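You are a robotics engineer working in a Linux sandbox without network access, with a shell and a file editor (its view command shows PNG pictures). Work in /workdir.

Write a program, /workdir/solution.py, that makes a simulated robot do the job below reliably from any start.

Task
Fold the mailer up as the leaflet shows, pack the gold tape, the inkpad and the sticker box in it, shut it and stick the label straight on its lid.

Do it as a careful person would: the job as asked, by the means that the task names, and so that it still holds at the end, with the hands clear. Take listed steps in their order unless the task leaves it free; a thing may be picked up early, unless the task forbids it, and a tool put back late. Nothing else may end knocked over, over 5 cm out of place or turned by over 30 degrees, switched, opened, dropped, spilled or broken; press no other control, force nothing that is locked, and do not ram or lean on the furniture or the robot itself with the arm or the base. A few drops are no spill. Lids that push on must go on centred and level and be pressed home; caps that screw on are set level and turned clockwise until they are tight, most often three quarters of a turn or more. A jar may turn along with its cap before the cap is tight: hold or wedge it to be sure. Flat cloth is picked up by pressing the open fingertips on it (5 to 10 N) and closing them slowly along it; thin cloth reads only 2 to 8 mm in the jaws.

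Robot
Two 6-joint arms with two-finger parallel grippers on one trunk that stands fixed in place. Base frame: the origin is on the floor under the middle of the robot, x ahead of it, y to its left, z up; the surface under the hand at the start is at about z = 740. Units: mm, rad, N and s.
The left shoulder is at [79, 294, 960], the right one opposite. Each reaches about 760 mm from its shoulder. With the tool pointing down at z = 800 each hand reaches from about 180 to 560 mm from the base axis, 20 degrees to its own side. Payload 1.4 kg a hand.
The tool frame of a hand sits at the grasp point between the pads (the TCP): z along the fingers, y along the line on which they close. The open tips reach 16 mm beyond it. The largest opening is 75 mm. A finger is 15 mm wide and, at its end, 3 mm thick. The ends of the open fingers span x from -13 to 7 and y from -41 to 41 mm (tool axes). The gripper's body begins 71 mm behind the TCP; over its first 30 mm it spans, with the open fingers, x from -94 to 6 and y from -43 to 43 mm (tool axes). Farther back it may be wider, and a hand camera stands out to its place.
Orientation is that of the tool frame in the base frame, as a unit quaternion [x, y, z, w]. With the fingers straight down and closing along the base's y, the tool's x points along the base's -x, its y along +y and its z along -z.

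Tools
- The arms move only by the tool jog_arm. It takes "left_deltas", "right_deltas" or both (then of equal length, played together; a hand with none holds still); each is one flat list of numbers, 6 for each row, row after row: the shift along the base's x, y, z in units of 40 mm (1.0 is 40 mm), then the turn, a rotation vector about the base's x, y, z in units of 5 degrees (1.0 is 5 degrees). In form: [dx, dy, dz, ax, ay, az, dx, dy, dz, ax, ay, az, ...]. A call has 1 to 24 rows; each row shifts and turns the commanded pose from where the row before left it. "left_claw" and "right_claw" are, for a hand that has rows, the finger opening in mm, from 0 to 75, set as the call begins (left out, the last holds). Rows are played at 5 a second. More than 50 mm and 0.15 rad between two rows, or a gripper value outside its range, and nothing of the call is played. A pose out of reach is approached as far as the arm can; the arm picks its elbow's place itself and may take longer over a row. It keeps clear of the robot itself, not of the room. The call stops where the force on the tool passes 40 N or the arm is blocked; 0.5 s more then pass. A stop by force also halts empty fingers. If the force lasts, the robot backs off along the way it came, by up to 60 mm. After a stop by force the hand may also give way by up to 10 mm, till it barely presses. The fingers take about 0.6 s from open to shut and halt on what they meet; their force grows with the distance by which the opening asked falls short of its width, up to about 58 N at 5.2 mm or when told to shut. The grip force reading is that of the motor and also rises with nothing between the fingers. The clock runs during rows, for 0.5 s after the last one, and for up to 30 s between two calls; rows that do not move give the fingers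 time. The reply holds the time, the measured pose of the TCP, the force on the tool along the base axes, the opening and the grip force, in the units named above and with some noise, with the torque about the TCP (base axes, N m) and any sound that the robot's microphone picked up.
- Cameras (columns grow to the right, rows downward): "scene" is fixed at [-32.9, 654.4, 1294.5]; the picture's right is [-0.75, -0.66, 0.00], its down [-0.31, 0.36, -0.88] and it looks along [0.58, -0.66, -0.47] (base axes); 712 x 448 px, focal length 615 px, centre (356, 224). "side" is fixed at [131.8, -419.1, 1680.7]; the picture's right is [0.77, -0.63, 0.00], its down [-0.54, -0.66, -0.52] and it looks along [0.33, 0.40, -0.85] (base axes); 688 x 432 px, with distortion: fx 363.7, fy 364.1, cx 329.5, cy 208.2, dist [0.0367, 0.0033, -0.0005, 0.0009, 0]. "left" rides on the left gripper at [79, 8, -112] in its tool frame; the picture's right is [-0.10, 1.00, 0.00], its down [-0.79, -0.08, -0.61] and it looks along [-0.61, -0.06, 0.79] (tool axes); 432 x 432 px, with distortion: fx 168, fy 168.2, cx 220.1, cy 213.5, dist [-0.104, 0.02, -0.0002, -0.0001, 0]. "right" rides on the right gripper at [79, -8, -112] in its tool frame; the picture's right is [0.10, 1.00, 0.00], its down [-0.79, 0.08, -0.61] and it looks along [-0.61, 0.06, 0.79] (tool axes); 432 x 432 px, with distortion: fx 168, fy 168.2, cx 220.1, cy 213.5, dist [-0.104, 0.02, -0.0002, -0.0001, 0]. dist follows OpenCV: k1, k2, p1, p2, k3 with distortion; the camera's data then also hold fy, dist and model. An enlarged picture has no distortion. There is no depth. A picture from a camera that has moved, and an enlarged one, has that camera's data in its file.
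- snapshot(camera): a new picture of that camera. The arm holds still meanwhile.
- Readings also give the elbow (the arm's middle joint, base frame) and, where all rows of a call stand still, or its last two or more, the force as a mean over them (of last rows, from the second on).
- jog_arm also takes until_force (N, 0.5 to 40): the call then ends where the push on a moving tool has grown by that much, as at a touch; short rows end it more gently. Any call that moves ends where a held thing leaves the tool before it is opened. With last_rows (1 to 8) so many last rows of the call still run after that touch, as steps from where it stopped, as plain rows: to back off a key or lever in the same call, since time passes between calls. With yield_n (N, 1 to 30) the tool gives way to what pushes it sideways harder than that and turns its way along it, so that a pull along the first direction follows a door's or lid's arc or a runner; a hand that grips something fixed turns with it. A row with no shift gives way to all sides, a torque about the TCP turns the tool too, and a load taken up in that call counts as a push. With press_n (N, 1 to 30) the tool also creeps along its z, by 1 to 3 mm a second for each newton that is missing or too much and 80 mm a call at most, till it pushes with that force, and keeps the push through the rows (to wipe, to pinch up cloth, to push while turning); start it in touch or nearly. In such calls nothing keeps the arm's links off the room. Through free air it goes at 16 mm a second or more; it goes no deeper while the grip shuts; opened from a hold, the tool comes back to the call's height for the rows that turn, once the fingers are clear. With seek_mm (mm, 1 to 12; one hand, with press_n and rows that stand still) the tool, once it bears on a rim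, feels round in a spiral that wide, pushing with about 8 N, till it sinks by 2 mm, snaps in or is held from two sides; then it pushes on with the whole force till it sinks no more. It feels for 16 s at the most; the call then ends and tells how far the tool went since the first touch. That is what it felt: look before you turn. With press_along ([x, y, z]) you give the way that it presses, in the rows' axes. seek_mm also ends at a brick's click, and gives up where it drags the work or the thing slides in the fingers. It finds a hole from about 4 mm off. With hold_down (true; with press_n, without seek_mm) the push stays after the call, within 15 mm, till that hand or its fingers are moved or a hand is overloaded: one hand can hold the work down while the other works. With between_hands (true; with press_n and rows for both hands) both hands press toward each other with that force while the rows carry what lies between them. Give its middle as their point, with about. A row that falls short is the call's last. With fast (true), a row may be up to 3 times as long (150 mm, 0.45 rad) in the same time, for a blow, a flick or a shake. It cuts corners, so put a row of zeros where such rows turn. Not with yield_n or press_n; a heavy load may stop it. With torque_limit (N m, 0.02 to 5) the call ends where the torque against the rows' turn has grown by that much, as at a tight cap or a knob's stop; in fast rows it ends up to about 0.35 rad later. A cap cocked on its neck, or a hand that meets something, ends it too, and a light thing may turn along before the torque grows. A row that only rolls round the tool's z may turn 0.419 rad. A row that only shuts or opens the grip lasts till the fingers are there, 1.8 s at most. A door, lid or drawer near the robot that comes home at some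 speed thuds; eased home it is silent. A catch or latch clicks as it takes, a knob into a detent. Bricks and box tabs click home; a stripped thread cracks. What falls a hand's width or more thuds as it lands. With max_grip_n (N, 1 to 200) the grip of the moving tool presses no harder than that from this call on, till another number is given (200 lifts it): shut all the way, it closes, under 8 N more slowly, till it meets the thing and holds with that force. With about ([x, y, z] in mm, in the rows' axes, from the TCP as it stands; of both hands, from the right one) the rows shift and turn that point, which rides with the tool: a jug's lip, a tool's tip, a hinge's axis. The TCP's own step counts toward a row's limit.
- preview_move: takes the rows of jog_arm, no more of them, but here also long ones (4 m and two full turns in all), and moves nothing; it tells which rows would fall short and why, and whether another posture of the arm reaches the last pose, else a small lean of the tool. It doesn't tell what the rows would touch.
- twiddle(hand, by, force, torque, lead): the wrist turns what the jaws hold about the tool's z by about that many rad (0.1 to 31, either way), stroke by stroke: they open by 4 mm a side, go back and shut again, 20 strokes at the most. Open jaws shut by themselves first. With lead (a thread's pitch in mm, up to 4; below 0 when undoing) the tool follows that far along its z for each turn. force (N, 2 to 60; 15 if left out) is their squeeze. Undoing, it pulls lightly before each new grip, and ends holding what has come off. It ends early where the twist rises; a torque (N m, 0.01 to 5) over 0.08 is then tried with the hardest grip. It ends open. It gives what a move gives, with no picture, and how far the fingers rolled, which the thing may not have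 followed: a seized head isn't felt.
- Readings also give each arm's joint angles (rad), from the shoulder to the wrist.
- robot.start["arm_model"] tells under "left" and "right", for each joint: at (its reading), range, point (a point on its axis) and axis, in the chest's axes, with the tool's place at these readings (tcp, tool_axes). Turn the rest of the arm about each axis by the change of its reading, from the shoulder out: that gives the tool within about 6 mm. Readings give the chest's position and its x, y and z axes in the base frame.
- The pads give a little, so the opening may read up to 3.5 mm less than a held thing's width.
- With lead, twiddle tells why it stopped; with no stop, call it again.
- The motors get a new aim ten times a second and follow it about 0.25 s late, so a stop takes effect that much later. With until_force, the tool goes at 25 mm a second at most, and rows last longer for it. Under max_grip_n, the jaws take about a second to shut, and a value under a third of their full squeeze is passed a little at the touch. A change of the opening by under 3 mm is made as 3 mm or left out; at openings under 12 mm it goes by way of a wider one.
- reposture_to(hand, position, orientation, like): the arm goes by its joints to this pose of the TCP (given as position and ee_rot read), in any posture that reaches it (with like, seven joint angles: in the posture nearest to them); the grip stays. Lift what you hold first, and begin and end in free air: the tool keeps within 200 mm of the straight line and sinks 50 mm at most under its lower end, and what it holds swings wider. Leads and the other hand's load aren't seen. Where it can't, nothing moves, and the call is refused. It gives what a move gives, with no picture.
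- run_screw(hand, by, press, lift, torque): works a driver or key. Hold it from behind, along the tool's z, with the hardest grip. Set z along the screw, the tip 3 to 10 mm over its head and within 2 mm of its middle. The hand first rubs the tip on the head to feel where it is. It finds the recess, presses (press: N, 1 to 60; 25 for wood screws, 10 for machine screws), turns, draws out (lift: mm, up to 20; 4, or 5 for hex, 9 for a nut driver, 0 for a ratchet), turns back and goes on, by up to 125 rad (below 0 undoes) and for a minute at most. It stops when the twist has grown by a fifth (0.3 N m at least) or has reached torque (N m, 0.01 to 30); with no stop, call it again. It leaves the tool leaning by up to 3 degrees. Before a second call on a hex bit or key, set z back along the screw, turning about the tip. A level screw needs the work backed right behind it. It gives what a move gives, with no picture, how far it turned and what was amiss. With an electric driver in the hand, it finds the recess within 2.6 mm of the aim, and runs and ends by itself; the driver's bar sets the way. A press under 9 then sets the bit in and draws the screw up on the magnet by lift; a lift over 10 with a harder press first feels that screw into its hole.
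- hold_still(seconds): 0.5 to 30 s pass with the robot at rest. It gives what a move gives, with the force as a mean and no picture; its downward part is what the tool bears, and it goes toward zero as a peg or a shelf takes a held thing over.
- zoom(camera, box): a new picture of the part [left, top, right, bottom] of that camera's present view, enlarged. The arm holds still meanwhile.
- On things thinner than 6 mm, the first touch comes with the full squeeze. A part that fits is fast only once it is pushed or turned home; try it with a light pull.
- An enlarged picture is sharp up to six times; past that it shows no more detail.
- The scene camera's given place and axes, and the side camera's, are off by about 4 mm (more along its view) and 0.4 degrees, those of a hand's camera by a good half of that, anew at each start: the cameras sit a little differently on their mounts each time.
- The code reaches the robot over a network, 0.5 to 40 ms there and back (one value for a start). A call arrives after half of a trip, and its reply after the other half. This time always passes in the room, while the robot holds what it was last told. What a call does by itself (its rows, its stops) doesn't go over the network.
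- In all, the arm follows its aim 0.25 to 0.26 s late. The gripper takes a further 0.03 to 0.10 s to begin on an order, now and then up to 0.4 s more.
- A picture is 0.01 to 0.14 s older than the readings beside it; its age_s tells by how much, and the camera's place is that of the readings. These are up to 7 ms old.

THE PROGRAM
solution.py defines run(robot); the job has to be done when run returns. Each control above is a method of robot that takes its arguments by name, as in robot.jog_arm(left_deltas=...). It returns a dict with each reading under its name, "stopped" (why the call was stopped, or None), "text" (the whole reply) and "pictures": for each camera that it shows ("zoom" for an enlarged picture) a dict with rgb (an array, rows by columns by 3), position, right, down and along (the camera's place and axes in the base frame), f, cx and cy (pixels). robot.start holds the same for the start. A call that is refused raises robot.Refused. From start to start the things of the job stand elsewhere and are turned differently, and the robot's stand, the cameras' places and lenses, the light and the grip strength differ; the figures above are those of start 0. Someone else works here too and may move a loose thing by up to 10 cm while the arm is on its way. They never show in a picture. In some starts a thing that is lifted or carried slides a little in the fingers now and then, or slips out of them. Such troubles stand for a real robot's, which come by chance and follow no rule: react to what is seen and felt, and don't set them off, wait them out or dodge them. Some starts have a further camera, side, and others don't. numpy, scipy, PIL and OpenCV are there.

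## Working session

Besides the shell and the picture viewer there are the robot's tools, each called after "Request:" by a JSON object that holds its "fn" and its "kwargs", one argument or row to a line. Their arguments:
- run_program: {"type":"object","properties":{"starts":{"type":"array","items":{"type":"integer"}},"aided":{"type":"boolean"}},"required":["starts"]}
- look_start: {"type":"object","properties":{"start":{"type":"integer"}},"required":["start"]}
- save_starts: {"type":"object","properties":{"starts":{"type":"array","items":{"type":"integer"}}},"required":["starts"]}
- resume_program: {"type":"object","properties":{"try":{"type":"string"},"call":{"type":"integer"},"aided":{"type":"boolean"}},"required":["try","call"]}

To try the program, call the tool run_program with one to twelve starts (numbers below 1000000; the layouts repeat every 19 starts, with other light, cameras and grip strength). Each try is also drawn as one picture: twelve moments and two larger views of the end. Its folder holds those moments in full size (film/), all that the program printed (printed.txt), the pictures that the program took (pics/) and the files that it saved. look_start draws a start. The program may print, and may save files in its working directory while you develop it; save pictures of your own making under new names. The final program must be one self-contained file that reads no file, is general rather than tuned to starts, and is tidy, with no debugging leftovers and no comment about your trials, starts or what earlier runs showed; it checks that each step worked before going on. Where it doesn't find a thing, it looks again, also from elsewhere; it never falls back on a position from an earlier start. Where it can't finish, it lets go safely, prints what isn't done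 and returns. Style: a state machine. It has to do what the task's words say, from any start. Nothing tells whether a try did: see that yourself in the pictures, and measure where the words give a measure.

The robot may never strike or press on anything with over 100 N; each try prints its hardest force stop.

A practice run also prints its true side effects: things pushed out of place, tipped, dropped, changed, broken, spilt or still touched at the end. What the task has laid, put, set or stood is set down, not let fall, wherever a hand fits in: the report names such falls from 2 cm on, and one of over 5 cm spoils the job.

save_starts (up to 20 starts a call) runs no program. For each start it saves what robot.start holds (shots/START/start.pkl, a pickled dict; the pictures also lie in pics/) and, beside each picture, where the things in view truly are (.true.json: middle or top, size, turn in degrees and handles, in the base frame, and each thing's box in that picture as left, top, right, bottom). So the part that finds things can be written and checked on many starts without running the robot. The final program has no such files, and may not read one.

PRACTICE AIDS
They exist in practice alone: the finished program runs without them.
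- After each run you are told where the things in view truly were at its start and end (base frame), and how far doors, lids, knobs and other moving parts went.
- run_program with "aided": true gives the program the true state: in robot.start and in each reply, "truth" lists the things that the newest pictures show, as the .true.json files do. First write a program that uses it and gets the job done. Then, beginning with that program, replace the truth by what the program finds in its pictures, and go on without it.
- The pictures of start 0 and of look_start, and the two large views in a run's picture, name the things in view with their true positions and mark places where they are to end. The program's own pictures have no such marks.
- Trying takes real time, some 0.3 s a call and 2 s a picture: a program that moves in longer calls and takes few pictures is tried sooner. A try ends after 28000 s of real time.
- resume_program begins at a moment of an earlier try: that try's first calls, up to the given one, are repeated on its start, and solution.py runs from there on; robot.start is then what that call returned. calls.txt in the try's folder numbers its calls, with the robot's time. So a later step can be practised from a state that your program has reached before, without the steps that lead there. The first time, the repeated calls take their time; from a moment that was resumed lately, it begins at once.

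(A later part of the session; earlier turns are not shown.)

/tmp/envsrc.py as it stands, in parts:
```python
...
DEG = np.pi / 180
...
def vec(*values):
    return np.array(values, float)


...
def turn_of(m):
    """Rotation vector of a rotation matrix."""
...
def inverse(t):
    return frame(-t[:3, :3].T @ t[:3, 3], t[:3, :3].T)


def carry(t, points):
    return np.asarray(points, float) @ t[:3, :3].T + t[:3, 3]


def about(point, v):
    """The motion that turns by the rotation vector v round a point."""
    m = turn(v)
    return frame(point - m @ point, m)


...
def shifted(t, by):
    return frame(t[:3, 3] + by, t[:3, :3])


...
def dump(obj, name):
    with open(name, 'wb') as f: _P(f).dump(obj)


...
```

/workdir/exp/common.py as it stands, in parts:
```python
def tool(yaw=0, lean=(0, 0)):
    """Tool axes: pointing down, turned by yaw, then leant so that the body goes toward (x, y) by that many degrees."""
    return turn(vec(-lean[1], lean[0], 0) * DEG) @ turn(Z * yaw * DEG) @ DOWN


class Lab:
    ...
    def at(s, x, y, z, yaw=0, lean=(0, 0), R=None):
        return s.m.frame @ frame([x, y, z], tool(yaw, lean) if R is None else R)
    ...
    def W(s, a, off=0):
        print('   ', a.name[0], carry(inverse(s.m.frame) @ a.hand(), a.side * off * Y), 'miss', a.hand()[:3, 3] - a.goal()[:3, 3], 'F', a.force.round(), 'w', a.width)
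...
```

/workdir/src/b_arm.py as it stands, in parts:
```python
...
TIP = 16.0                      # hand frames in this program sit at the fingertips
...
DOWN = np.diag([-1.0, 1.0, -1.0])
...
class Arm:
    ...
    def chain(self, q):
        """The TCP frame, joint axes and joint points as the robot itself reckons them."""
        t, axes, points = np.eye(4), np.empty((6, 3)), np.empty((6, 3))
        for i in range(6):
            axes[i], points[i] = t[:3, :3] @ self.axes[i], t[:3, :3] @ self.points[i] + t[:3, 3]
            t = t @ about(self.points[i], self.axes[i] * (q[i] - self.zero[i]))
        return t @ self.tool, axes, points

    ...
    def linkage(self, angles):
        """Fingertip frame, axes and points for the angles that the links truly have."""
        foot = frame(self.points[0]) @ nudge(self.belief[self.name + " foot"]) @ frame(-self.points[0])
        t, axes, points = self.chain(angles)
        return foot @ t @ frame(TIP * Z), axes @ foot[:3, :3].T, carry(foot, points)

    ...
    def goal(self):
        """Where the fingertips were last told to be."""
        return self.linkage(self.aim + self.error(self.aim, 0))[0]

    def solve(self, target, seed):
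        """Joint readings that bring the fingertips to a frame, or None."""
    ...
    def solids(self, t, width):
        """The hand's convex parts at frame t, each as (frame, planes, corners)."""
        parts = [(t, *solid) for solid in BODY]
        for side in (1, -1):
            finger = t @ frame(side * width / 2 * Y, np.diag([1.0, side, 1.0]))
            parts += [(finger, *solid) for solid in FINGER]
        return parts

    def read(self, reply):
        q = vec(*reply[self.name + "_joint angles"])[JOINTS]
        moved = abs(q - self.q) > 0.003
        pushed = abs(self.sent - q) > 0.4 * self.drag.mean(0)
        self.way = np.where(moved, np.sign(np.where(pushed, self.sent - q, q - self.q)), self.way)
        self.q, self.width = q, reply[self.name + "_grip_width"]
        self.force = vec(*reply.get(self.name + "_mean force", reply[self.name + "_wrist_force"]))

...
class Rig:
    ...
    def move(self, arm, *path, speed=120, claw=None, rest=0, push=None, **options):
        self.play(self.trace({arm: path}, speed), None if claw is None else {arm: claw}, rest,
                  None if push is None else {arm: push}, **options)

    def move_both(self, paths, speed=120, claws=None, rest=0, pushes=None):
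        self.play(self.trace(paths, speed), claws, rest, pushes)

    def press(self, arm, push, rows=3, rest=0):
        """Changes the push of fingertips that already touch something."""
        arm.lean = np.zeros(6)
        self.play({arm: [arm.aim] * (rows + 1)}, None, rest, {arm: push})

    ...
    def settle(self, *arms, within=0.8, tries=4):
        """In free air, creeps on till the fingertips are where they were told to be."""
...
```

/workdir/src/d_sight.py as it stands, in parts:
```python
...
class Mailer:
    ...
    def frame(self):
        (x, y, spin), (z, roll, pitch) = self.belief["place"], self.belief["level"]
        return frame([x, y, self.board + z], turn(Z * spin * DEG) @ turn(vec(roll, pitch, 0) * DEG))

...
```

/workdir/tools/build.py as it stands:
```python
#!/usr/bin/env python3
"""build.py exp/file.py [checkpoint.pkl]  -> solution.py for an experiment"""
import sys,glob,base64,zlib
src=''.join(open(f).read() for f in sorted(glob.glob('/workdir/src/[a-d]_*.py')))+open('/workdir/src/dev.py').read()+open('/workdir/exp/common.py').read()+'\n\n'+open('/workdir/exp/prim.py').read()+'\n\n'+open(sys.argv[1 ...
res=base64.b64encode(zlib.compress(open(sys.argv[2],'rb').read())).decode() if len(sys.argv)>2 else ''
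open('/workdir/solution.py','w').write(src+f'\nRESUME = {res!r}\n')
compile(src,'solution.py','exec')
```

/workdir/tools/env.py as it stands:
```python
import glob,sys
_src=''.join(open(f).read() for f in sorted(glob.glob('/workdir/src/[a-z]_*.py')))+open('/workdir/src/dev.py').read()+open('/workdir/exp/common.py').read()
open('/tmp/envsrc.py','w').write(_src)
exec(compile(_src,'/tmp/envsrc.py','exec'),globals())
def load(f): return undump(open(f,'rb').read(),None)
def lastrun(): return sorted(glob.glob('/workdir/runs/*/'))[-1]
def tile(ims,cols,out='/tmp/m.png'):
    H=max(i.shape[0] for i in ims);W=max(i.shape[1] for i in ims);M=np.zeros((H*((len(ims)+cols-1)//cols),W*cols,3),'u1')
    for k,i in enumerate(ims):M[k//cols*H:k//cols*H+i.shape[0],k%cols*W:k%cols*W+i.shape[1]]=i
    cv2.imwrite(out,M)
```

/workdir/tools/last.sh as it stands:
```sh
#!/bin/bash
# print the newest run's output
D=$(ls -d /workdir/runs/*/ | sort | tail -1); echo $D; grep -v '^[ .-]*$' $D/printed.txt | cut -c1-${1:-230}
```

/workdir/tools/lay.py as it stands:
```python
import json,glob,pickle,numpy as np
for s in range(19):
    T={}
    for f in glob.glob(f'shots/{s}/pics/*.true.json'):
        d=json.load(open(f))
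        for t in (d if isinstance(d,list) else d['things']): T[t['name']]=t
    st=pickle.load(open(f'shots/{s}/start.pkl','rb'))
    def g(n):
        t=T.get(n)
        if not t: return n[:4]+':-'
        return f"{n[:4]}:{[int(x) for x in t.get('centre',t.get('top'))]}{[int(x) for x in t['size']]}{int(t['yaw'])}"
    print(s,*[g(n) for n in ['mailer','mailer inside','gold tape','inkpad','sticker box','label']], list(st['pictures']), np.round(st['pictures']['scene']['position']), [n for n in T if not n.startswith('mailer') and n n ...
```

View /workdir/start0/pics/000_scene.png

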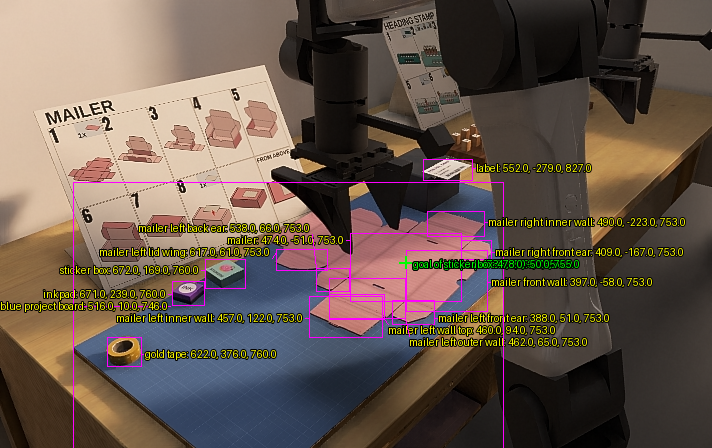

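```bash
cd /workdir; grep -h '^   !' runs/*/printed.txt | sed -E 's/^   ! [0-9]+ //; s/[0-9]+(\.[0-9]+)?/N/g' | sort | uniq -c | sort -rn | head -20
python3 tools/lay.py | head -22
```

```text
      5 stops so far: N, the hardest at N N
      3 stopped in row N (left hand): the force on the tool passed its limit at N N (the readings are from after the stop); the commanded pose is now the measured one
      3 left hand out of reach, approached as far as the arm can: row N (row N: the arm would meet the robot's body; short by N mm and N rad)
      2 stopped in row N (right hand): the force on the tool passed its limit at N N (the readings are from after the stop); the commanded pose is now the measured one
      2 right hand out of reach, approached as far as the arm can: row N (row N: joint N at its end (N is at the shoulder); short by N mm and N rad)
0 mail:[474, -51, 753][181, 103, 3]-84 mail:[478, -50, 755][137, 76]-84 gold:[622, 376, 760][40, 40, 16]85 inkp:[671, 239, 760][34, 34, 16]-163 stic:[672, 169, 760][44, 44, 16]176 labe:[552, -279, 827][85, 56, 0]-89 ['scene', 'right', 'left', 'side'] [ -33.  654. 1294.] ['blue project board']
1 mail:[554, 4, 753][181, 103, 3]65 mail:[550, 6, 755][137, 76]65 gold:[442, 327, 760][40, 40, 16]-55 inkp:[641, 362, 760][34, 34, 16]-141 stic:[535, 409, 760][44, 44, 16]-59 labe:[552, -266, 827][85, 56, 0]-86 ['scene', 'right', 'left', 'side'] [-151. -956. 1176.] []
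2 mail:[472, 7, 753][181, 103, 3]121 mail:[469, 5, 755][137, 76]121 gold:[533, 352, 760][40, 40, 16]145 inkp:[352, 238, 760][34, 34, 16]103 stic:[523, 244, 760][44, 44, 16]146 labe:[426, -300, 827][85, 56, 0]-91 ['scene', 'right', 'left', 'side'] [ 772.  877. 1205.] ['label feeder', 'letter b peg', 'letter o peg', 'letter e peg', 'letter v peg', 'letter m peg', 'letter peg holder', 'letter c peg']
3 mail:[411, 23, 753][181, 103, 3]-89 mail:[415, 23, 755][137, 76]-89 gold:[512, 368, 760][40, 40, 16]-58 inkp:[635, 299, 760][34, 34, 16]-61 stic:[556, 181, 760][44, 44, 16]89 labe:[520, -266, 827][85, 56, 0]-89 ['scene', 'right', 'left', 'side'] [  25. -685. 1125.] ['blue project board']
4 mail:[262, -26, 753][181, 103, 3]-89 mail:[266, -26, 755][137, 76]-89 gold:[516, 193, 760][40, 40, 16]162 inkp:[422, 306, 760][34, 34, 16]-100 stic:[480, 290, 760][44, 44, 16]177 labe:[371, -314, 827][85, 56, 0]-89 ['scene', 'right', 'left', 'side'] [  17. 1064. 1345.] ['blue project board']
5 mail:[455, 77, 753][181, 103, 3]-89 mail:[459, 77, 755][137, 76]-89 gold:[689, 394, 760][40, 40, 16]-66 inkp:[517, 363, 760][34, 34, 16]-118 stic:[715, 229, 759][44, 44, 16]-28 labe:[563, -212, 827][85, 56, 0]-89 ['scene', 'right', 'left', 'side'] [ 623.  939. 1220.] []
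6 mail:[429, 58, 753][181, 103, 3]-90 mail:[433, 58, 755][137, 76]-90 gold:[530, 298, 760][40, 40, 16]48 inkp:[439, 300, 760][34, 34, 16]-68 stic:[507, 403, 760][44, 44, 16]-3 labe:[531, -233, 827][85, 56, 0]-90 ['scene', 'right', 'left', 'side'] [ 281. -732. 1162.] []
7 mail:[370, -105, 753][181, 103, 3]-103 mail:[374, -106, 755][137, 76]-103 gold:[531, 175, 760][40, 40, 16]-51 inkp:[599, 266, 760][34, 34, 16]-102 stic:[493, 320, 760][44, 44, 16]131 labe:[455, -350, 827][85, 56, 0]-92 ['scene', 'right', 'left', 'side'] [ 361.  946. 1084.] ['blue project board']
8 mail:[315, 128, 753][181, 103, 3]-90 mail:[319, 128, 755][137, 76]-90 gold:[540, 476, 760][40, 40, 16]146 inkp:[412, 494, 760][34, 34, 16]-84 stic:[542, 311, 760][44, 44, 16]-161 labe:[420, -161, 827][85, 56, 0]-90 ['scene', 'right', 'left', 'side'] [   8. -933. 1351.] ['blue project board', 'label feeder']
9 mail:[350, -62, 753][181, 103, 3]-8 mail:[351, -58, 755][137, 76]-8 gold:[512, 183, 760][40, 40, 16]-1 inkp:[256, 300, 760][34, 34, 16]60 stic:[516, 295, 760][44, 44, 16]148 labe:[355, -280, 827][85, 56, 0]-92 ['scene', 'right', 'left', 'side'] [ 149.  765. 1237.] ['blue project board']
10 mail:[409, 106, 753][181, 103, 3]176 mail:[409, 102, 755][137, 76]176 gold:[365, 300, 760][40, 40, 16]92 inkp:[575, 373, 760][34, 34, 16]-93 stic:[515, 427, 760][44, 44, 16]-103 labe:[407, -240, 827][85, 56, 0]-92 ['scene', 'right', 'left', 'side'] [ 248. -751. 1112.] ['blue project board']
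11 mail:[323, -12, 753][181, 103, 3]-87 mail:[327, -12, 755][137, 76]-87 gold:[335, 349, 760][40, 40, 16]71 inkp:[561, 263, 760][34, 34, 16]-34 stic:[480, 362, 760][44, 44, 16]172 labe:[444, -295, 827][85, 56, 0]-87 ['scene', 'right', 'left', 'side'] [ 369.  941. 1246.] ['blue project board']
12 mail:[298, 86, 753][181, 103, 3]-80 mail:[302, 87, 755][137, 76]-80 gold:[523, 436, 760][40, 40, 16]12 inkp:[418, 355, 760][34, 34, 16]-14 stic:[348, 364, 760][44, 44, 16]-39 labe:[371, -214, 827][85, 56, 0]-93 ['scene', 'right', 'left', 'side'] [  44. -708. 1106.] ['blue project board']
13 mail:[470, 29, 753][181, 103, 3]-89 mail:[474, 29, 755][137, 76]-89 gold:[732, 159, 758][40, 40, 16]5 inkp:[580, 320, 760][34, 34, 16]25 stic:[505, 360, 760][44, 44, 16]-125 labe:[578, -260, 827][85, 56, 0]-89 ['scene', 'right', 'left', 'side'] [ 377.  952. 1302.] ['blue project board']
14 mail:[430, 93, 753][181, 103, 3]-89 mail:[434, 93, 755][137, 76]-89 gold:[555, 457, 760][40, 40, 16]120 inkp:[437, 343, 760][34, 34, 16]31 stic:[598, 255, 760][44, 44, 16]179 labe:[539, -195, 827][85, 56, 0]-89 ['scene', 'right', 'left', 'side'] [-146.  634. 1226.] []
15 mail:[318, 72, 753][181, 103, 3]-90 mail:[322, 72, 755][137, 76]-90 gold:[471, 294, 760][40, 40, 16]102 inkp:[396, 290, 760][34, 34, 16]-26 stic:[547, 406, 760][44, 44, 16]-28 labe:[421, -219, 827][85, 56, 0]-90 ['scene', 'right', 'left', 'side'] [ 485.  968. 1168.] ['blue project board']
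16 mail:[422, 24, 753][181, 103, 3]-91 mail:[426, 24, 755][137, 76]-91 gold:[677, 126, 760][40, 40, 16]178 inkp:[628, 344, 760][34, 34, 16]115 stic:[613, 201, 760][44, 44, 16]121 labe:[519, -269, 827][85, 56, 0]-91 ['scene', 'right', 'left', 'side'] [ 326.  822. 1173.] []
17 mail:[526, 42, 753][181, 103, 3]28 mail:[524, 46, 755][137, 76]28 gold:[524, 313, 760][40, 40, 16]-77 inkp:[445, 374, 760][34, 34, 16]92 stic:[674, 437, 760][44, 44, 16]155 labe:[559, -169, 827][85, 56, 0]-88 ['scene', 'right', 'left', 'side'] [ 592. 1371. 1256.] ['letter b peg', 'letter o peg', 'letter m peg', 'letter e peg', 'label feeder', 'letter v peg']
18 mail:[431, 55, 753][181, 103, 3]-104 mail:[435, 54, 755][137, 76]-104 gold:[674, 172, 760][40, 40, 16]73 inkp:[563, 386, 760][34, 34, 16]44 stic:[668, 253, 760][44, 44, 16]131 labe:[524, -233, 827][85, 56, 0]-90 ['scene', 'right', 'left', 'side'] [  20.  742. 1130.] []
```

View /workdir/start0/pics/000_side.png

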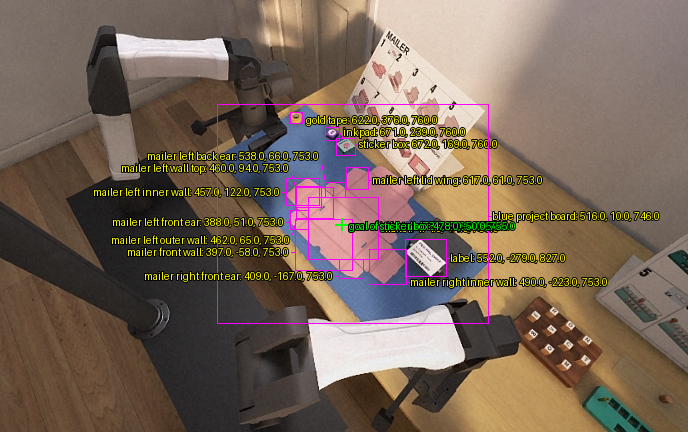

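```bash
cd /workdir; cat > exp/e2.py <<'E'
def experiment(s, rig, L, R):
    rng = np.random.default_rng(0); out = []
    rig.move_both({L: [frame([340, 250, 900], DOWN)], R: [frame([300, -450, 900], DOWN)]})
    while len(out) < 320:
        t = frame([rng.uniform(170, 380), rng.uniform(-80, 300), rng.uniform(755, 900)], tool(rng.uniform(-150, 60), (rng.uniform(-75, 15), rng.uniform(-20, 50))))
        q = L.solve(t, L.aim)
        if q is None: continue
        a, b = L.chain(L.sent)[0], L.chain(q)[0]
        r = s.robot.preview_move(left_deltas=[float(v) for v in np.r_[(b[:3, 3] - a[:3, 3]) / 40, turn_of(b[:3, :3] @ a[:3, :3].T) / (5 * DEG)]])
        out.append((q, r['text']))
    print(list(r), r['text'][:400])
    rig.move(R, frame([380, -40, 800], tool(60, (0, -20))), rest=2)
    out2 = []
    while len(out2) < 250:
        t = frame([rng.uniform(280, 480), rng.uniform(-50, 90), rng.uniform(770, 850)], tool(rng.uniform(-150, 60), (rng.uniform(-40, 15), rng.uniform(-15, 45))))
        q = L.solve(t, L.aim)
        if q is None: continue
        a, b = L.chain(L.sent)[0], L.chain(q)[0]
        r = s.robot.preview_move(left_deltas=[float(v) for v in np.r_[(b[:3, 3] - a[:3, 3]) / 40, turn_of(b[:3, :3] @ a[:3, :3].T) / (5 * DEG)]])
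        out2.append((q, r['text']))
    dump((s, out, out2), 'probe.pkl')
E
tools/build.py exp/e2.py runs/010_start3/ck_cal.pkl
```

```text
(no output)
```

Request:
{"fn": "resume_program", "kwargs": {
  "try": "010_start3",
  "call": 14,
  "aided": true
}}

```text
start 3: the program ran to its end; ended at 26 s after 572 calls; force stops 0; side effects: none; picture: runs/025_start3/film.png
truly, at the start (base frame, mm): mailer middle [411.0, 23.0, 753.0], turned -89.0 degrees; gold tape middle [512.0, 368.0, 760.0], turned -58.0 degrees; mailer inside top [415.0, 23.0, 755.0], turned -89.0 degrees; inkpad middle [635.0, 299.0, 760.0], turned -61.0 degrees; sticker box middle [556.0, 181.0, 760.0], turned 89.0 degrees; label middle [520.0, -266.0, 827.0], turned -89.0 degrees; mailer right front ear middle [337.0, -88.0, 753.0], turned to -0.0 degrees (shut 90.0, open 0.0); mailer front wall middle [334.0, 21.0, 753.0], turned to 0.0 degrees (shut 90.0, open 0.0); mailer right outer wall middle [413.0, -94.0, 753.0], turned to 0.0 degrees (shut 90.0, open 0.0); mailer right wall top middle [413.0, -123.0, 753.0], turned to -0.0 degrees (shut 90.0, open 0.0); mailer right inner wall middle [414.0, -151.0, 753.0], turned to -0.0 degrees (shut 90.0, open 0.0); mailer left front ear middle [334.0, 131.0, 753.0], turned to -0.0 degrees (shut 90.0, open 0.0); mailer right back ear middle [488.0, -86.0, 753.0], turned to 0.0 degrees (shut 90.0, open 0.0); mailer back wall middle [488.0, 24.0, 753.0], turned to -0.0 degrees (shut 90.0, open 0.0); blue project board middle [484.0, 24.0, 746.0], turned -89.0 degrees; mailer left outer wall middle [409.0, 139.0, 753.0], turned to 0.0 degrees (shut 90.0, open 0.0)
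truly, at the end (base frame, mm): mailer middle [411.0, 23.0, 753.0], turned -89.0 degrees; gold tape middle [512.0, 368.0, 760.0], turned -58.0 degrees; mailer inside top [415.0, 23.0, 755.0], turned -89.0 degrees; inkpad middle [635.0, 299.0, 760.0], turned -61.0 degrees; sticker box middle [556.0, 181.0, 760.0], turned 89.0 degrees; label middle [520.0, -266.0, 827.0], turned -89.0 degrees; mailer right outer wall middle [413.0, -94.0, 753.0], turned to 0.0 degrees (shut 90.0, open 0.0); mailer right front ear middle [337.0, -88.0, 753.0], turned to -0.0 degrees (shut 90.0, open 0.0); mailer front wall middle [334.0, 21.0, 753.0], turned to 0.0 degrees (shut 90.0, open 0.0); mailer right wall top middle [413.0, -123.0, 753.0], turned to -0.0 degrees (shut 90.0, open 0.0); mailer right inner wall middle [414.0, -151.0, 753.0], turned to -0.0 degrees (shut 90.0, open 0.0); mailer right back ear middle [488.0, -86.0, 753.0], turned to 0.0 degrees (shut 90.0, open 0.0); mailer back wall middle [488.0, 24.0, 753.0], turned to -0.0 degrees (shut 90.0, open 0.0); blue project board middle [484.0, 24.0, 746.0], turned -89.0 degrees; mailer left inner wall middle [409.0, 196.0, 753.0], turned to -0.0 degrees (shut 90.0, open 0.0); mailer left front ear middle [334.0, 131.0, 753.0], turned to -0.0 degrees (shut 90.0, open 0.0)
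truly, parts that move: mailer right front ear turns from 90 (shut) to 0 (open) degrees: -0 at the start, -0 to -0 on the way, -0 at the end; mailer front wall turns from 90 (shut) to 0 (open) degrees: 0 at the start, 0 to 0 on the way, 0 at the end; mailer right outer wall turns from 90 (shut) to 0 (open) degrees: 0 at the start, 0 to 0 on the way, 0 at the end; mailer right wall top turns from 90 (shut) to 0 (open) degrees: -0 at the start, -0 to -0 on the way, -0 at the end; mailer right inner wall turns from 90 (shut) to 0 (open) degrees: -0 at the start, -0 to -0 on the way, -0 at the end; mailer left front ear turns from 90 (shut) to 0 (open) degrees: -0 at the start, -0 to -0 on the way, -0 at the end; mailer right back ear turns from 90 (shut) to 0 (open) degrees: 0 at the start, 0 to 0 on the way, 0 at the end; mailer back wall turns from 90 (shut) to 0 (open) degrees: -0 at the start, -0 to -0 on the way, -0 at the end
['stopped', 'text', 'every row is in reach', 'truth', 'pictures'] every row is in reach
```

```bash
cd /workdir; cat > exp/an9.py <<'E'
exec(open('/workdir/tools/env.py').read())
import re,collections
s,out,out2=load('runs/025_start3/probe.pkl');L,R=s.L,s.R
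print(collections.Counter(re.sub(r'[-\d.]+','N',t)[:130] for q,t in out+out2))
rows=[]
for q,t in out:
    h,ax,P=L.chain(q);h=h@frame(TIP*Z)
    loc=carry(inverse(h),P)
    rows.append((P[4],P[3],P[5],carry(h,[87,0,-136]),'body' in t.split('\n')[0],h[:3,3],'every' in t))
print(loc)
rows.sort(key=lambda r:min(r[0][0],r[3][0]))
for r in rows[:150]:
    if r[4] or r[6]: print('X' if r[4] else '.',*[str(np.round(v).astype(int).tolist()).replace(' ','') for v in (r[0],r[1],r[3])])
print(sum(r[4] for r in rows[150:]))
E
python3 exp/an9.py | head -120
```

```text
Counter({'every row is in reach': 369, "left hand would fall short: row N (row N: the arm would meet the robot's body; short by N mm and N rad; no clear posture reaches t": 96, 'left hand would fall short: row N (row N: the arm would meet the other arm; short by N mm and N rad; no clear posture reaches the ': 93, 'left hand would fall short: row N (row N: the arm would meet the other arm; short by N mm and N rad; another posture of the arm re': 11, "left hand would fall short: row N (row N: the arm would meet the robot's body; short by N mm and N rad; another posture of the arm": 1})
[[ -47.5  343.  -287.1]
 [ -64.3  303.4 -302.1]
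 [-188.5  119.2 -444.7]
 [ -82.6    7.1 -245.1]
 [ -51.2  -38.8 -182.3]
 [ -44.1   -0.  -147. ]]
X [-48,156,755] [-65,134,835] [63,269,829]
X [-44,17,902] [-43,21,986] [49,162,939]
X [-28,-66,837] [-21,-39,916] [57,88,854]
X [-19,88,877] [9,164,899] [56,166,738]
X [-10,242,881] [-36,221,958] [65,360,836]
X [38,99,936] [47,176,969] [-2,94,784]
. [3,135,1022] [29,210,1047] [127,226,949]
X [5,200,953] [19,226,1032] [53,293,836]
X [7,136,859] [7,136,943] [103,259,940]
X [11,108,982] [20,144,1058] [43,252,896]
X [82,95,935] [77,145,1002] [14,114,807]
X [81,-1,1002] [77,46,1071] [21,58,872]
. [101,109,1035] [84,190,1046] [24,26,949]
X [30,45,888] [35,91,958] [25,48,750]
. [118,-139,1067] [112,-99,1141] [28,-61,964]
X [44,10,963] [46,57,1033] [28,126,844]
. [31,-66,991] [37,6,1035] [106,77,923]
. [101,29,1061] [94,74,1131] [32,69,933]
X [33,123,898] [33,124,982] [85,288,933]
X [92,-18,974] [86,40,1034] [33,77,848]
. [63,65,994] [63,89,1074] [34,160,878]
X [34,126,1012] [39,160,1088] [39,278,933]
. [36,38,1025] [40,84,1095] [153,152,1047]
X [36,56,958] [44,139,957] [149,150,889]
. [129,128,1043] [98,206,1040] [36,52,949]
X [41,174,961] [46,207,1038] [38,184,829]
X [169,221,1023] [121,256,1083] [39,252,915]
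. [71,53,976] [67,136,964] [39,-69,937]
X [74,6,904] [72,34,983] [40,165,847]
. [41,-6,1002] [46,78,1009] [130,80,882]
X [42,152,980] [49,208,1043] [150,280,950]
X [109,-67,931] [106,-39,1010] [43,48,838]
. [45,42,1025] [49,116,1064] [146,165,965]
X [45,106,911] [49,158,977] [118,260,871]
X [45,37,975] [50,120,988] [51,70,805]
X [45,23,904] [48,76,969] [117,181,886]
X [49,65,1033] [51,105,1107] [54,224,963]
. [158,76,1055] [140,117,1126] [49,79,955]
X [49,-74,919] [50,-38,995] [160,51,924]
X [190,231,1056] [130,263,1105] [51,247,951]
X [142,152,1001] [105,219,1034] [52,93,898]
X [175,66,989] [145,128,1037] [52,57,892]
X [155,-26,1005] [144,12,1079] [54,95,938]
X [55,-120,830] [55,-96,910] [83,50,801]
X [112,112,974] [98,161,1041] [55,232,865]
X [57,15,899] [57,36,980] [68,188,875]
. [134,-24,1039] [117,50,1076] [57,27,897]
X [58,-44,971] [58,39,985] [111,56,836]
. [171,-103,1024] [156,-49,1086] [58,-101,928]
X [159,289,1093] [84,297,1130] [59,245,958]
X [68,6,874] [67,32,954] [60,116,761]
. [115,4,1025] [102,77,1064] [62,-42,898]
X [213,425,921] [193,408,1000] [64,359,868]
X [74,124,1008] [68,203,1036] [66,206,853]
X [98,-109,919] [96,-86,1000] [67,42,852]
X [75,70,1046] [71,121,1113] [68,227,966]
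X [101,-105,960] [99,-79,1040] [69,-92,833]
. [112,7,1055] [102,62,1118] [73,106,925]
X [147,144,969] [117,197,1028] [74,242,847]
. [184,-19,1023] [165,30,1088] [77,-53,940]
X [189,140,979] [148,191,1030] [77,194,860]
. [208,104,1047] [161,167,1077] [77,89,950]
. [79,-146,1028] [76,-86,1087] [132,14,979]
. [90,-164,1027] [89,-137,1106] [79,11,1005]
X [221,125,980] [173,178,1024] [82,167,885]
X [83,-121,893] [80,-69,959] [85,11,783]
X [202,140,991] [166,180,1055] [85,237,903]
X [86,-118,936] [81,-49,983] [166,23,952]
. [166,230,1035] [102,273,1068] [87,149,927]
X [89,10,919] [83,65,982] [103,169,844]
X [90,42,941] [81,121,969] [189,152,960]
X [202,418,896] [162,385,962] [94,306,814]
X [133,27,952] [112,106,969] [95,51,786]
. [108,-75,1084] [100,-9,1135] [98,59,970]
X [98,-92,894] [94,-51,967] [175,24,976]
X [100,72,997] [96,95,1078] [204,194,1001]
X [100,13,1022] [89,92,996] [129,4,848]
X [113,-23,979] [108,8,1056] [101,-15,847]
X [142,394,1028] [94,339,1070] [103,372,869]
. [197,231,1058] [142,258,1115] [103,152,964]
X [103,-55,939] [100,-33,1020] [175,93,985]
X [165,447,965] [135,405,1031] [104,289,916]
X [123,54,935] [106,122,981] [105,58,780]
. [265,28,1043] [225,81,1092] [107,47,1003]
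. [158,-8,1034] [142,44,1098] [108,-30,906]
. [158,64,1020] [132,128,1067] [110,24,888]
X [248,245,1021] [194,261,1083] [111,311,931]
. [269,232,965] [228,246,1037] [113,175,941]
X [116,167,983] [92,225,1039] [198,301,976]
. [209,-134,995] [196,-94,1068] [116,-24,906]
. [118,-154,1022] [112,-105,1090] [144,9,964]
X [234,245,893] [178,262,954] [118,153,932]
. [250,244,978] [190,262,1033] [120,159,998]
. [214,419,1013] [171,386,1078] [120,395,882]
. [160,145,984] [121,206,1026] [122,277,873]
. [122,82,1079] [110,124,1151] [211,211,1044]
. [122,178,1045] [85,251,1063] [143,315,942]
. [169,-15,1036] [154,28,1106] [123,144,975]
. [184,13,1032] [157,77,1079] [123,88,890]
X [167,119,970] [125,191,974] [124,21,866]
. [259,-15,1046] [228,34,1107] [125,-61,1020]
. [252,261,1015] [217,268,1091] [125,164,995]
. [257,92,1030] [227,123,1102] [125,31,1009]
. [293,259,1066] [255,266,1140] [125,238,1022]
X [208,81,948] [161,151,941] [125,-2,845]
. [235,49,1032] [201,98,1090] [126,152,940]
. [207,53,997] [189,83,1073] [127,207,962]
. [182,-12,1025] [153,63,1049] [128,-79,903]
X [304,313,944] [282,311,1025] [128,306,930]
. [239,306,1019] [170,304,1066] [129,218,922]
. [286,-93,914] [276,-75,996] [130,-41,907]
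. [238,9,1088] [209,55,1151] [131,126,1010]
. [133,66,957] [111,137,995] [213,188,989]
```

```bash
cd /workdir; cat > exp/an9.py <<'E'
exec(open('/workdir/tools/env.py').read())
s,out,out2=load('runs/025_start3/probe.pkl');L,R=s.L,s.R
def parts(a,q,w=0):
    h,ax,P=a.chain(q);h=h@frame(TIP*Z);S=a.solids(h,w)
    pts=np.vstack([carry(t,((c[:,None]+c)/2).reshape(-1,3)) for t,_,c in S])
    w5=carry(h,[-44,0,-185]); balls=np.vstack([np.linspace(P[2],P[3],8),np.linspace(P[3],w5,3)])
    return S,pts,balls
def box(p,lo,hi):
    d=np.maximum(lo-p,p-hi);return np.linalg.norm(np.maximum(d,0),axis=-1)+np.minimum(d.max(-1),0)
D=[(parts(L,q),'body' in t) for q,t in out]
best=[]
for xb in (110,120,130,140,150):
  for zb in (870,880,890,900):
    for xs in (100,115,130):
     for zs in (950,980,1010):
      for rb in (30,45):
        def f(p): return np.minimum(box(p,vec(-300,-500,0),vec(xb,500,zb)),box(p,vec(0,300-(xs-60),0),vec(xs,300+(xs-60),zs)))
        d=np.array([min(f(p).min(),f(b).min()-rb) for (S,p,b),y in D]);y=np.array([y for _,y in D])
        best.append(((d[~y]<d[y].max()).sum(),round(d[y].max()),round(d[~y].min()),xb,zb,xs,zs,rb))
print(sorted(best)[:8])
SR,pR,bR=parts(R,R.q)
def sd(S,p): return np.min([(carry(inverse(t),p)@pl[:,:3].T+pl[:,3]).max(1).min() for t,pl,_ in S])
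rows=[]
for q,t in out2:
    S,p,b=parts(L,q)
    rows.append((round(min(sd(S,pR),sd(SR,p))),round(min(sd(S,bR),sd(SR,b))),round(np.linalg.norm(b[:,None]-bR,axis=-1).min()),'other arm' in t))
rows.sort();print(' '.join(f"{'X' if r[3] else '.'}{r[0]}" +(f"/{r[1]}/{r[2]}" if r[3] and r[0]>5 else '') for r in rows if -20<r[0]<45 or r[3] and r[0]>0))
E
time python3 exp/an9.py
```

```text
[(np.int64(22), -6, -42, 150, 880, 115, 980, 30), (np.int64(22), -6, -42, 150, 880, 115, 980, 45), (np.int64(22), -2, -32, 150, 870, 115, 980, 30), (np.int64(22), 5, -32, 140, 870, 100, 980, 30), (np.int64(22), 5, -32, 140, 870, 100, 980, 45), (np.int64(22), 5, -32, 140, 870, 100, 1010, 30), (np.int64(23), -2, -32, 150, 870, 115, 980, 45), (np.int64(24), -2, -32, 150, 870, 115, 1010, 30)]
X-19 X-18 X-18 X-18 X-18 X-17 X-17 X-17 X-17 X-16 X-15 X-15 X-15 X-15 X-14 X-13 X-13 X-13 X-13 .-13 X-13 X-13 .-13 X-13 X-13 .-13 .-13 .-13 X-12 X-12 X-12 X-12 .-12 .-12 X-12 .-12 .-12 .-12 X-11 .-11 X-11 X-11 X-11 X-11 X-10 X-9 .-9 X-9 X-9 .-9 .-9 X-9 X-9 .-9 X-8 .-8 .-8 X-8 X-8 .-7 .-7 .-7 .-7 X-6 .-6 X-5 X-5 .-5 .-5 .-4 .-4 .-4 .-4 .-3 .-3 .-2 .-2 .-2 .-1 .-1 X0 .0 .0 .1 .2 .2 .3 .3 X3 X3 .4 X4 .4 .4 X5 .5 .6 .6 X6/61/126 .6 .7 .7 X8/74/112 .8 .9 .9 .10 .10 .11 .11 .13 .13 .13 .13 .14 .14 .14 .14 .14 .15 .15 .16 .17 .17 .17 X19/73/103 .19 .20 .20 .20 .21 .21 .21 .21 .21 .22 .22 .22 .23 .23 .24 .24 .25 .25 .25 .26 .26 .27 .27 .27 .27 .27 X29/75/111 .30 .31 .31 .31 .32 .32 .33 .34 .34 .34 .34 .35 .37 .37 .37 .38 .40 .40 .40 .41 .43 .43
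real	0m17.182s
user	0m17.313s
sys	0m0.040s
```

```bash
cd /workdir; cat > exp/e1.py <<'E'
def experiment(s, rig, L, R):
    rig.move(R, frame([300, -400, 900], DOWN))
    rig.move(L, s.at(30, 20, 40, -30), s.at(30, 20, 8, -30), claw=75); rig.settle(L)
    rig.move(L, s.at(30, 20, 3, -30), speed=20)
    for n in (3, 7):
        rig.press(L, -n * Z); s.W(L)
        for d in (-X, Y, X, -Y):
            rig.move(L, shifted(L.goal(), 30 * d), speed=40, push=-n * Z + 0.45 * n * d, rest=1); s.W(L); s.S('drag', cam='side')
        for a in (20, -20):
            rig.move(L, about(L.goal()[:3, 3], a * DEG * Z) @ L.goal(), speed=40, push=-n * Z, rest=1); s.W(L); s.S('turn', cam='side')
E
tools/build.py exp/e1.py runs/010_start3/ck_cal.pkl
```

```text
(no output)
```

Request:
{"fn": "resume_program", "kwargs": {
  "try": "010_start3",
  "call": 14,
  "aided": true
}}

```text
start 3: the program ran to its end; ended at 48 s after 33 calls; force stops 0; side effects: swap box is still touched; swap box back is still touched; picture: runs/026_start3/film.png
truly, at the start (base frame, mm): mailer middle [411.0, 23.0, 753.0], turned -89.0 degrees; gold tape middle [512.0, 368.0, 760.0], turned -58.0 degrees; mailer inside top [415.0, 23.0, 755.0], turned -89.0 degrees; inkpad middle [635.0, 299.0, 760.0], turned -61.0 degrees; sticker box middle [556.0, 181.0, 760.0], turned 89.0 degrees; label middle [520.0, -266.0, 827.0], turned -89.0 degrees; mailer right front ear middle [337.0, -88.0, 753.0], turned to -0.0 degrees (shut 90.0, open 0.0); mailer front wall middle [334.0, 21.0, 753.0], turned to 0.0 degrees (shut 90.0, open 0.0); mailer right outer wall middle [413.0, -94.0, 753.0], turned to 0.0 degrees (shut 90.0, open 0.0); mailer right wall top middle [413.0, -123.0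, 753.0], turned to -0.0 degrees (shut 90.0, open 0.0); mailer right inner wall middle [414.0, -151.0, 753.0], turned to -0.0 degrees (shut 90.0, open 0.0); mailer left front ear middle [334.0, 131.0, 753.0], turned to -0.0 degrees (shut 90.0, open 0.0); mailer right back ear middle [488.0, -86.0, 753.0], turned to 0.0 degrees (shut 90.0, open 0.0); mailer back wall middle [488.0, 24.0, 753.0], turned to -0.0 degrees (shut 90.0, open 0.0); blue project board middle [484.0, 24.0, 746.0], turned -89.0 degrees; mailer left outer wall middle [409.0, 139.0, 753.0], turned to 0.0 degrees (shut 90.0, open 0.0)
truly, at the end (base frame, mm): mailer middle [402.0, 31.0, 753.0], turned -91.0 degrees; gold tape middle [512.0, 368.0, 760.0], turned -58.0 degrees; mailer inside top [406.0, 31.0, 755.0], turned -91.0 degrees; inkpad middle [635.0, 299.0, 760.0], turned -61.0 degrees; sticker box middle [557.0, 191.0, 760.0], turned 90.0 degrees; label middle [520.0, -266.0, 827.0], turned -89.0 degrees; mailer back wall middle [479.0, 30.0, 753.0], turned to -0.0 degrees (shut 90.0, open 0.0); blue project board middle [484.0, 24.0, 746.0], turned -89.0 degrees; mailer left back ear middle [479.0, 140.0, 754.0], turned to 0.0 degrees (shut 90.0, open 0.0); mailer left outer wall middle [404.0, 147.0, 754.0], turned to 0.0 degrees (shut 90.0, open 0.0); mailer lid middle [555.0, 29.0, 753.0], turned to 0.0 degrees (shut 90.0, open 0.0); mailer front wall middle [326.0, 32.0, 754.0], turned to 0.0 degrees (shut 90.0, open 0.0); mailer right back ear middle [476.0, -80.0, 754.0], turned to 0.0 degrees (shut 90.0, open 0.0); mailer left wall top middle [404.0, 176.0, 754.0], turned to -0.0 degrees (shut 90.0, open 0.0); mailer right outer wall middle [401.0, -86.0, 754.0], turned to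 0.0 degrees (shut 90.0, open 0.0); mailer left lid wing middle [557.0, 127.0, 754.0], turned to 0.0 degrees (shut 90.0, open 0.0)
truly, parts that move: mailer right front ear turns from 90 (shut) to 0 (open) degrees: -0 at the start, -0 to -0 on the way, -0 at the end; mailer front wall turns from 90 (shut) to 0 (open) degrees: 0 at the start, 0 to 0 on the way, 0 at the end; mailer right outer wall turns from 90 (shut) to 0 (open) degrees: 0 at the start, 0 to 0.1 on the way, 0 at the end; mailer right wall top turns from 90 (shut) to 0 (open) degrees: -0 at the start, -0 to -0 on the way, -0 at the end; mailer right inner wall turns from 90 (shut) to 0 (open) degrees: -0 at the start, -0 to -0 on the way, -0 at the end; mailer left front ear turns from 90 (shut) to 0 (open) degrees: -0 at the start, -0 to -0 on the way, 0 at the end; mailer right back ear turns from 90 (shut) to 0 (open) degrees: 0 at the start, 0 to 0 on the way, 0 at the end; mailer back wall turns from 90 (shut) to 0 (open) degrees: -0 at the start, -0 to -0 on the way, -0 at the end
    l [26.9 20.7  3.6] miss [-3.1  0.6  0.6] F [-2.  2.  4.] w 75.0
    l [ 2.7 18.9  3. ] miss [ 2.7 -1.5  0. ] F [ 5. -2.  5.] w 74.8
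#24 drag  (402.0, 22.0, 753.0, 1.0, 0)
    l [-0.1 48.4  2.4] miss [-0.5 -2.1 -0.6] F [ 3. -5.  4.] w 74.8
#26 drag  (399.0, 36.0, 753.0, 1.0, 0)
    l [26.6 53.9  2.5] miss [-3.9  3.9 -0.6] F [-5.  1.  2.] w 75.0
#28 drag  (406.0, 37.0, 753.0, 0.0, 0)
    l [30.7 18.2  2.5] miss [ 0.8 -1.8 -0.5] F [-2.  4.  1.] w 75.0
#30 drag  (407.0, 28.0, 753.0, 1.0, 0)
    l [42.  16.7  3.3] miss [12.1 -3.2  0.3] F [ 5. -4.  4.] w 75.0
#32 turn  (407.0, 28.0, 753.0, 1.0, 0)
    l [30.4 19.6  3. ] miss [ 0.5 -0.4  0. ] F [-1.  1.  3.] w 75.0
#34 turn  (406.0, 29.0, 753.0, 0.0, 0)
    l [30.5 18.9  2.3] miss [ 0.5 -1.1 -0.7] F [ 4. -2.  8.] w 75.0
    l [ 0.8 18.6  3.2] miss [ 0.9 -2.   0.2] F [ 6. -2.  9.] w 75.0
#37 drag  (391.0, 29.0, 753.0, 0.0, 0)
    l [-1.8 51.3  3.1] miss [-2.2  0.7  0.1] F [ 2. -5.  9.] w 75.0
#39 drag  (386.0, 46.0, 753.0, 0.0, 0)
    l [23.8 56.6  2. ] miss [-6.7  6.4 -1. ] F [-5.  2.  5.] w 75.0
#41 drag  (400.0, 48.0, 753.0, -1.0, 0)
    l [26.7 21.9  2.5] miss [-3.3  1.8 -0.5] F [-3.  6.  6.] w 75.0
#43 drag  (403.0, 31.0, 753.0, 0.0, 0)
    l [33.7 20.1  3.2] miss [3.7 0.1 0.2] F [ 3. -2.  7.] w 75.0
#45 turn  (403.0, 30.0, 753.0, 0.0, 0)
    l [30.4 20.6  1.8] miss [ 0.5  0.6 -1.2] F [-2.  3.  7.] w 75.0
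#47 turn  (402.0, 31.0, 753.0, -1.0, 0)
```

```bash
cd /workdir; tools/last.sh | head -14
```

```text
/workdir/runs/026_start3/
    l [26.9 20.7  3.6] miss [-3.1  0.6  0.6] F [-2.  2.  4.] w 75.0
    l [ 2.7 18.9  3. ] miss [ 2.7 -1.5  0. ] F [ 5. -2.  5.] w 74.8
#24 drag  (402.0, 22.0, 753.0, 1.0, 0)
    l [-0.1 48.4  2.4] miss [-0.5 -2.1 -0.6] F [ 3. -5.  4.] w 74.8
#26 drag  (399.0, 36.0, 753.0, 1.0, 0)
    l [26.6 53.9  2.5] miss [-3.9  3.9 -0.6] F [-5.  1.  2.] w 75.0
#28 drag  (406.0, 37.0, 753.0, 0.0, 0)
    l [30.7 18.2  2.5] miss [ 0.8 -1.8 -0.5] F [-2.  4.  1.] w 75.0
#30 drag  (407.0, 28.0, 753.0, 1.0, 0)
    l [42.  16.7  3.3] miss [12.1 -3.2  0.3] F [ 5. -4.  4.] w 75.0
#32 turn  (407.0, 28.0, 753.0, 1.0, 0)
    l [30.4 19.6  3. ] miss [ 0.5 -0.4  0. ] F [-1.  1.  3.] w 75.0
#34 turn  (406.0, 29.0, 753.0, 0.0, 0)
```

```bash
cd /workdir; python3 - <<'E'
import json,glob
for s in range(19):
    T={}
    for f in glob.glob(f'shots/{s}/pics/*.true.json'):
        d=json.load(open(f))
        for t in (d if isinstance(d,list) else d['things']): T[t['name']]=t
    print(s,[(n[:12],T[n].get('centre'),T[n].get('yaw'))for n in T if any(k in n for k in('board','feeder','leaf','card','sheet'))])
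print(T['label'])
E
python3 - <<'E'
exec(open('/workdir/tools/env.py').read())
s,out,out2=load('/workdir/runs/025_start3/probe.pkl');L=s.L
t=time.time()
for q,_ in out[:100]: L.solve(L.linkage(q)[0],q+.1)
print((time.time()-t)*10,'ms'); print(L.limits.T.round(2).tolist()); np.set_printoptions(precision=3)
h,ax,P=L.chain(vec(0,0,np.pi/2,0,np.pi/2,0));print(h,ax,P,sep='\n')
E
```

```text
0 [('blue project', [516.0, 10.0, 746.0], -89.0)]
1 []
2 [('label feeder', [481.0, -301.0, 789.0], -91.0)]
3 [('blue project', [484.0, 24.0, 746.0], -89.0)]
4 [('blue project', [335.0, -25.0, 746.0], -89.0)]
5 []
6 []
7 [('blue project', [434.0, -60.0, 746.0], -92.0)]
8 [('blue project', [388.0, 129.0, 746.0], -90.0), ('label feeder', [475.0, -161.0, 789.0], -90.0)]
9 [('blue project', [336.0, 11.0, 746.0], -92.0)]
10 [('blue project', [386.0, 51.0, 746.0], -92.0)]
11 [('blue project', [396.0, -8.0, 746.0], -87.0)]
12 [('blue project', [355.0, 77.0, 746.0], -93.0)]
13 [('blue project', [543.0, 30.0, 746.0], -89.0)]
14 []
15 [('blue project', [391.0, 71.0, 746.0], -90.0)]
16 []
17 [('label feeder', [614.0, -167.0, 789.0], -88.0)]
18 []
{'name': 'label', 'centre': [524.0, -233.0, 827.0], 'size': [85.0, 56.0, 0.0], 'yaw': -90.0, 'tilt': 0, 'foot_top_z': [827.0, 828.0], 'box': [37, 251, 74, 267]}
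1.3473963737487793 ms
[[-2.58, -1.54, 0.03, -1.54, 0.03, -2.06], [3.02, 2.06, 3.05, 1.54, 3.11, 2.06]]
[[  -0.      -0.       1.     565.406]
 [   0.       1.       0.     300.122]
 [  -1.       0.      -0.    1240.026]
 [   0.       0.       0.       1.   ]]
[[ 0.  0. -1.]
 [-0.  1.  0.]
 [-0.  1.  0.]
 [-0.  1. -0.]
 [-0. -0.  1.]
 [-1.  0. -0.]]
[[  60.1    300.1    919.2  ]
 [  80.126  300.07   960.1  ]
 [  80.085  300.067 1224.073]
 [ 325.126  300.081 1284.076]
 [ 399.158  300.115 1323.55 ]
 [ 434.434  300.081 1284.095]]
```

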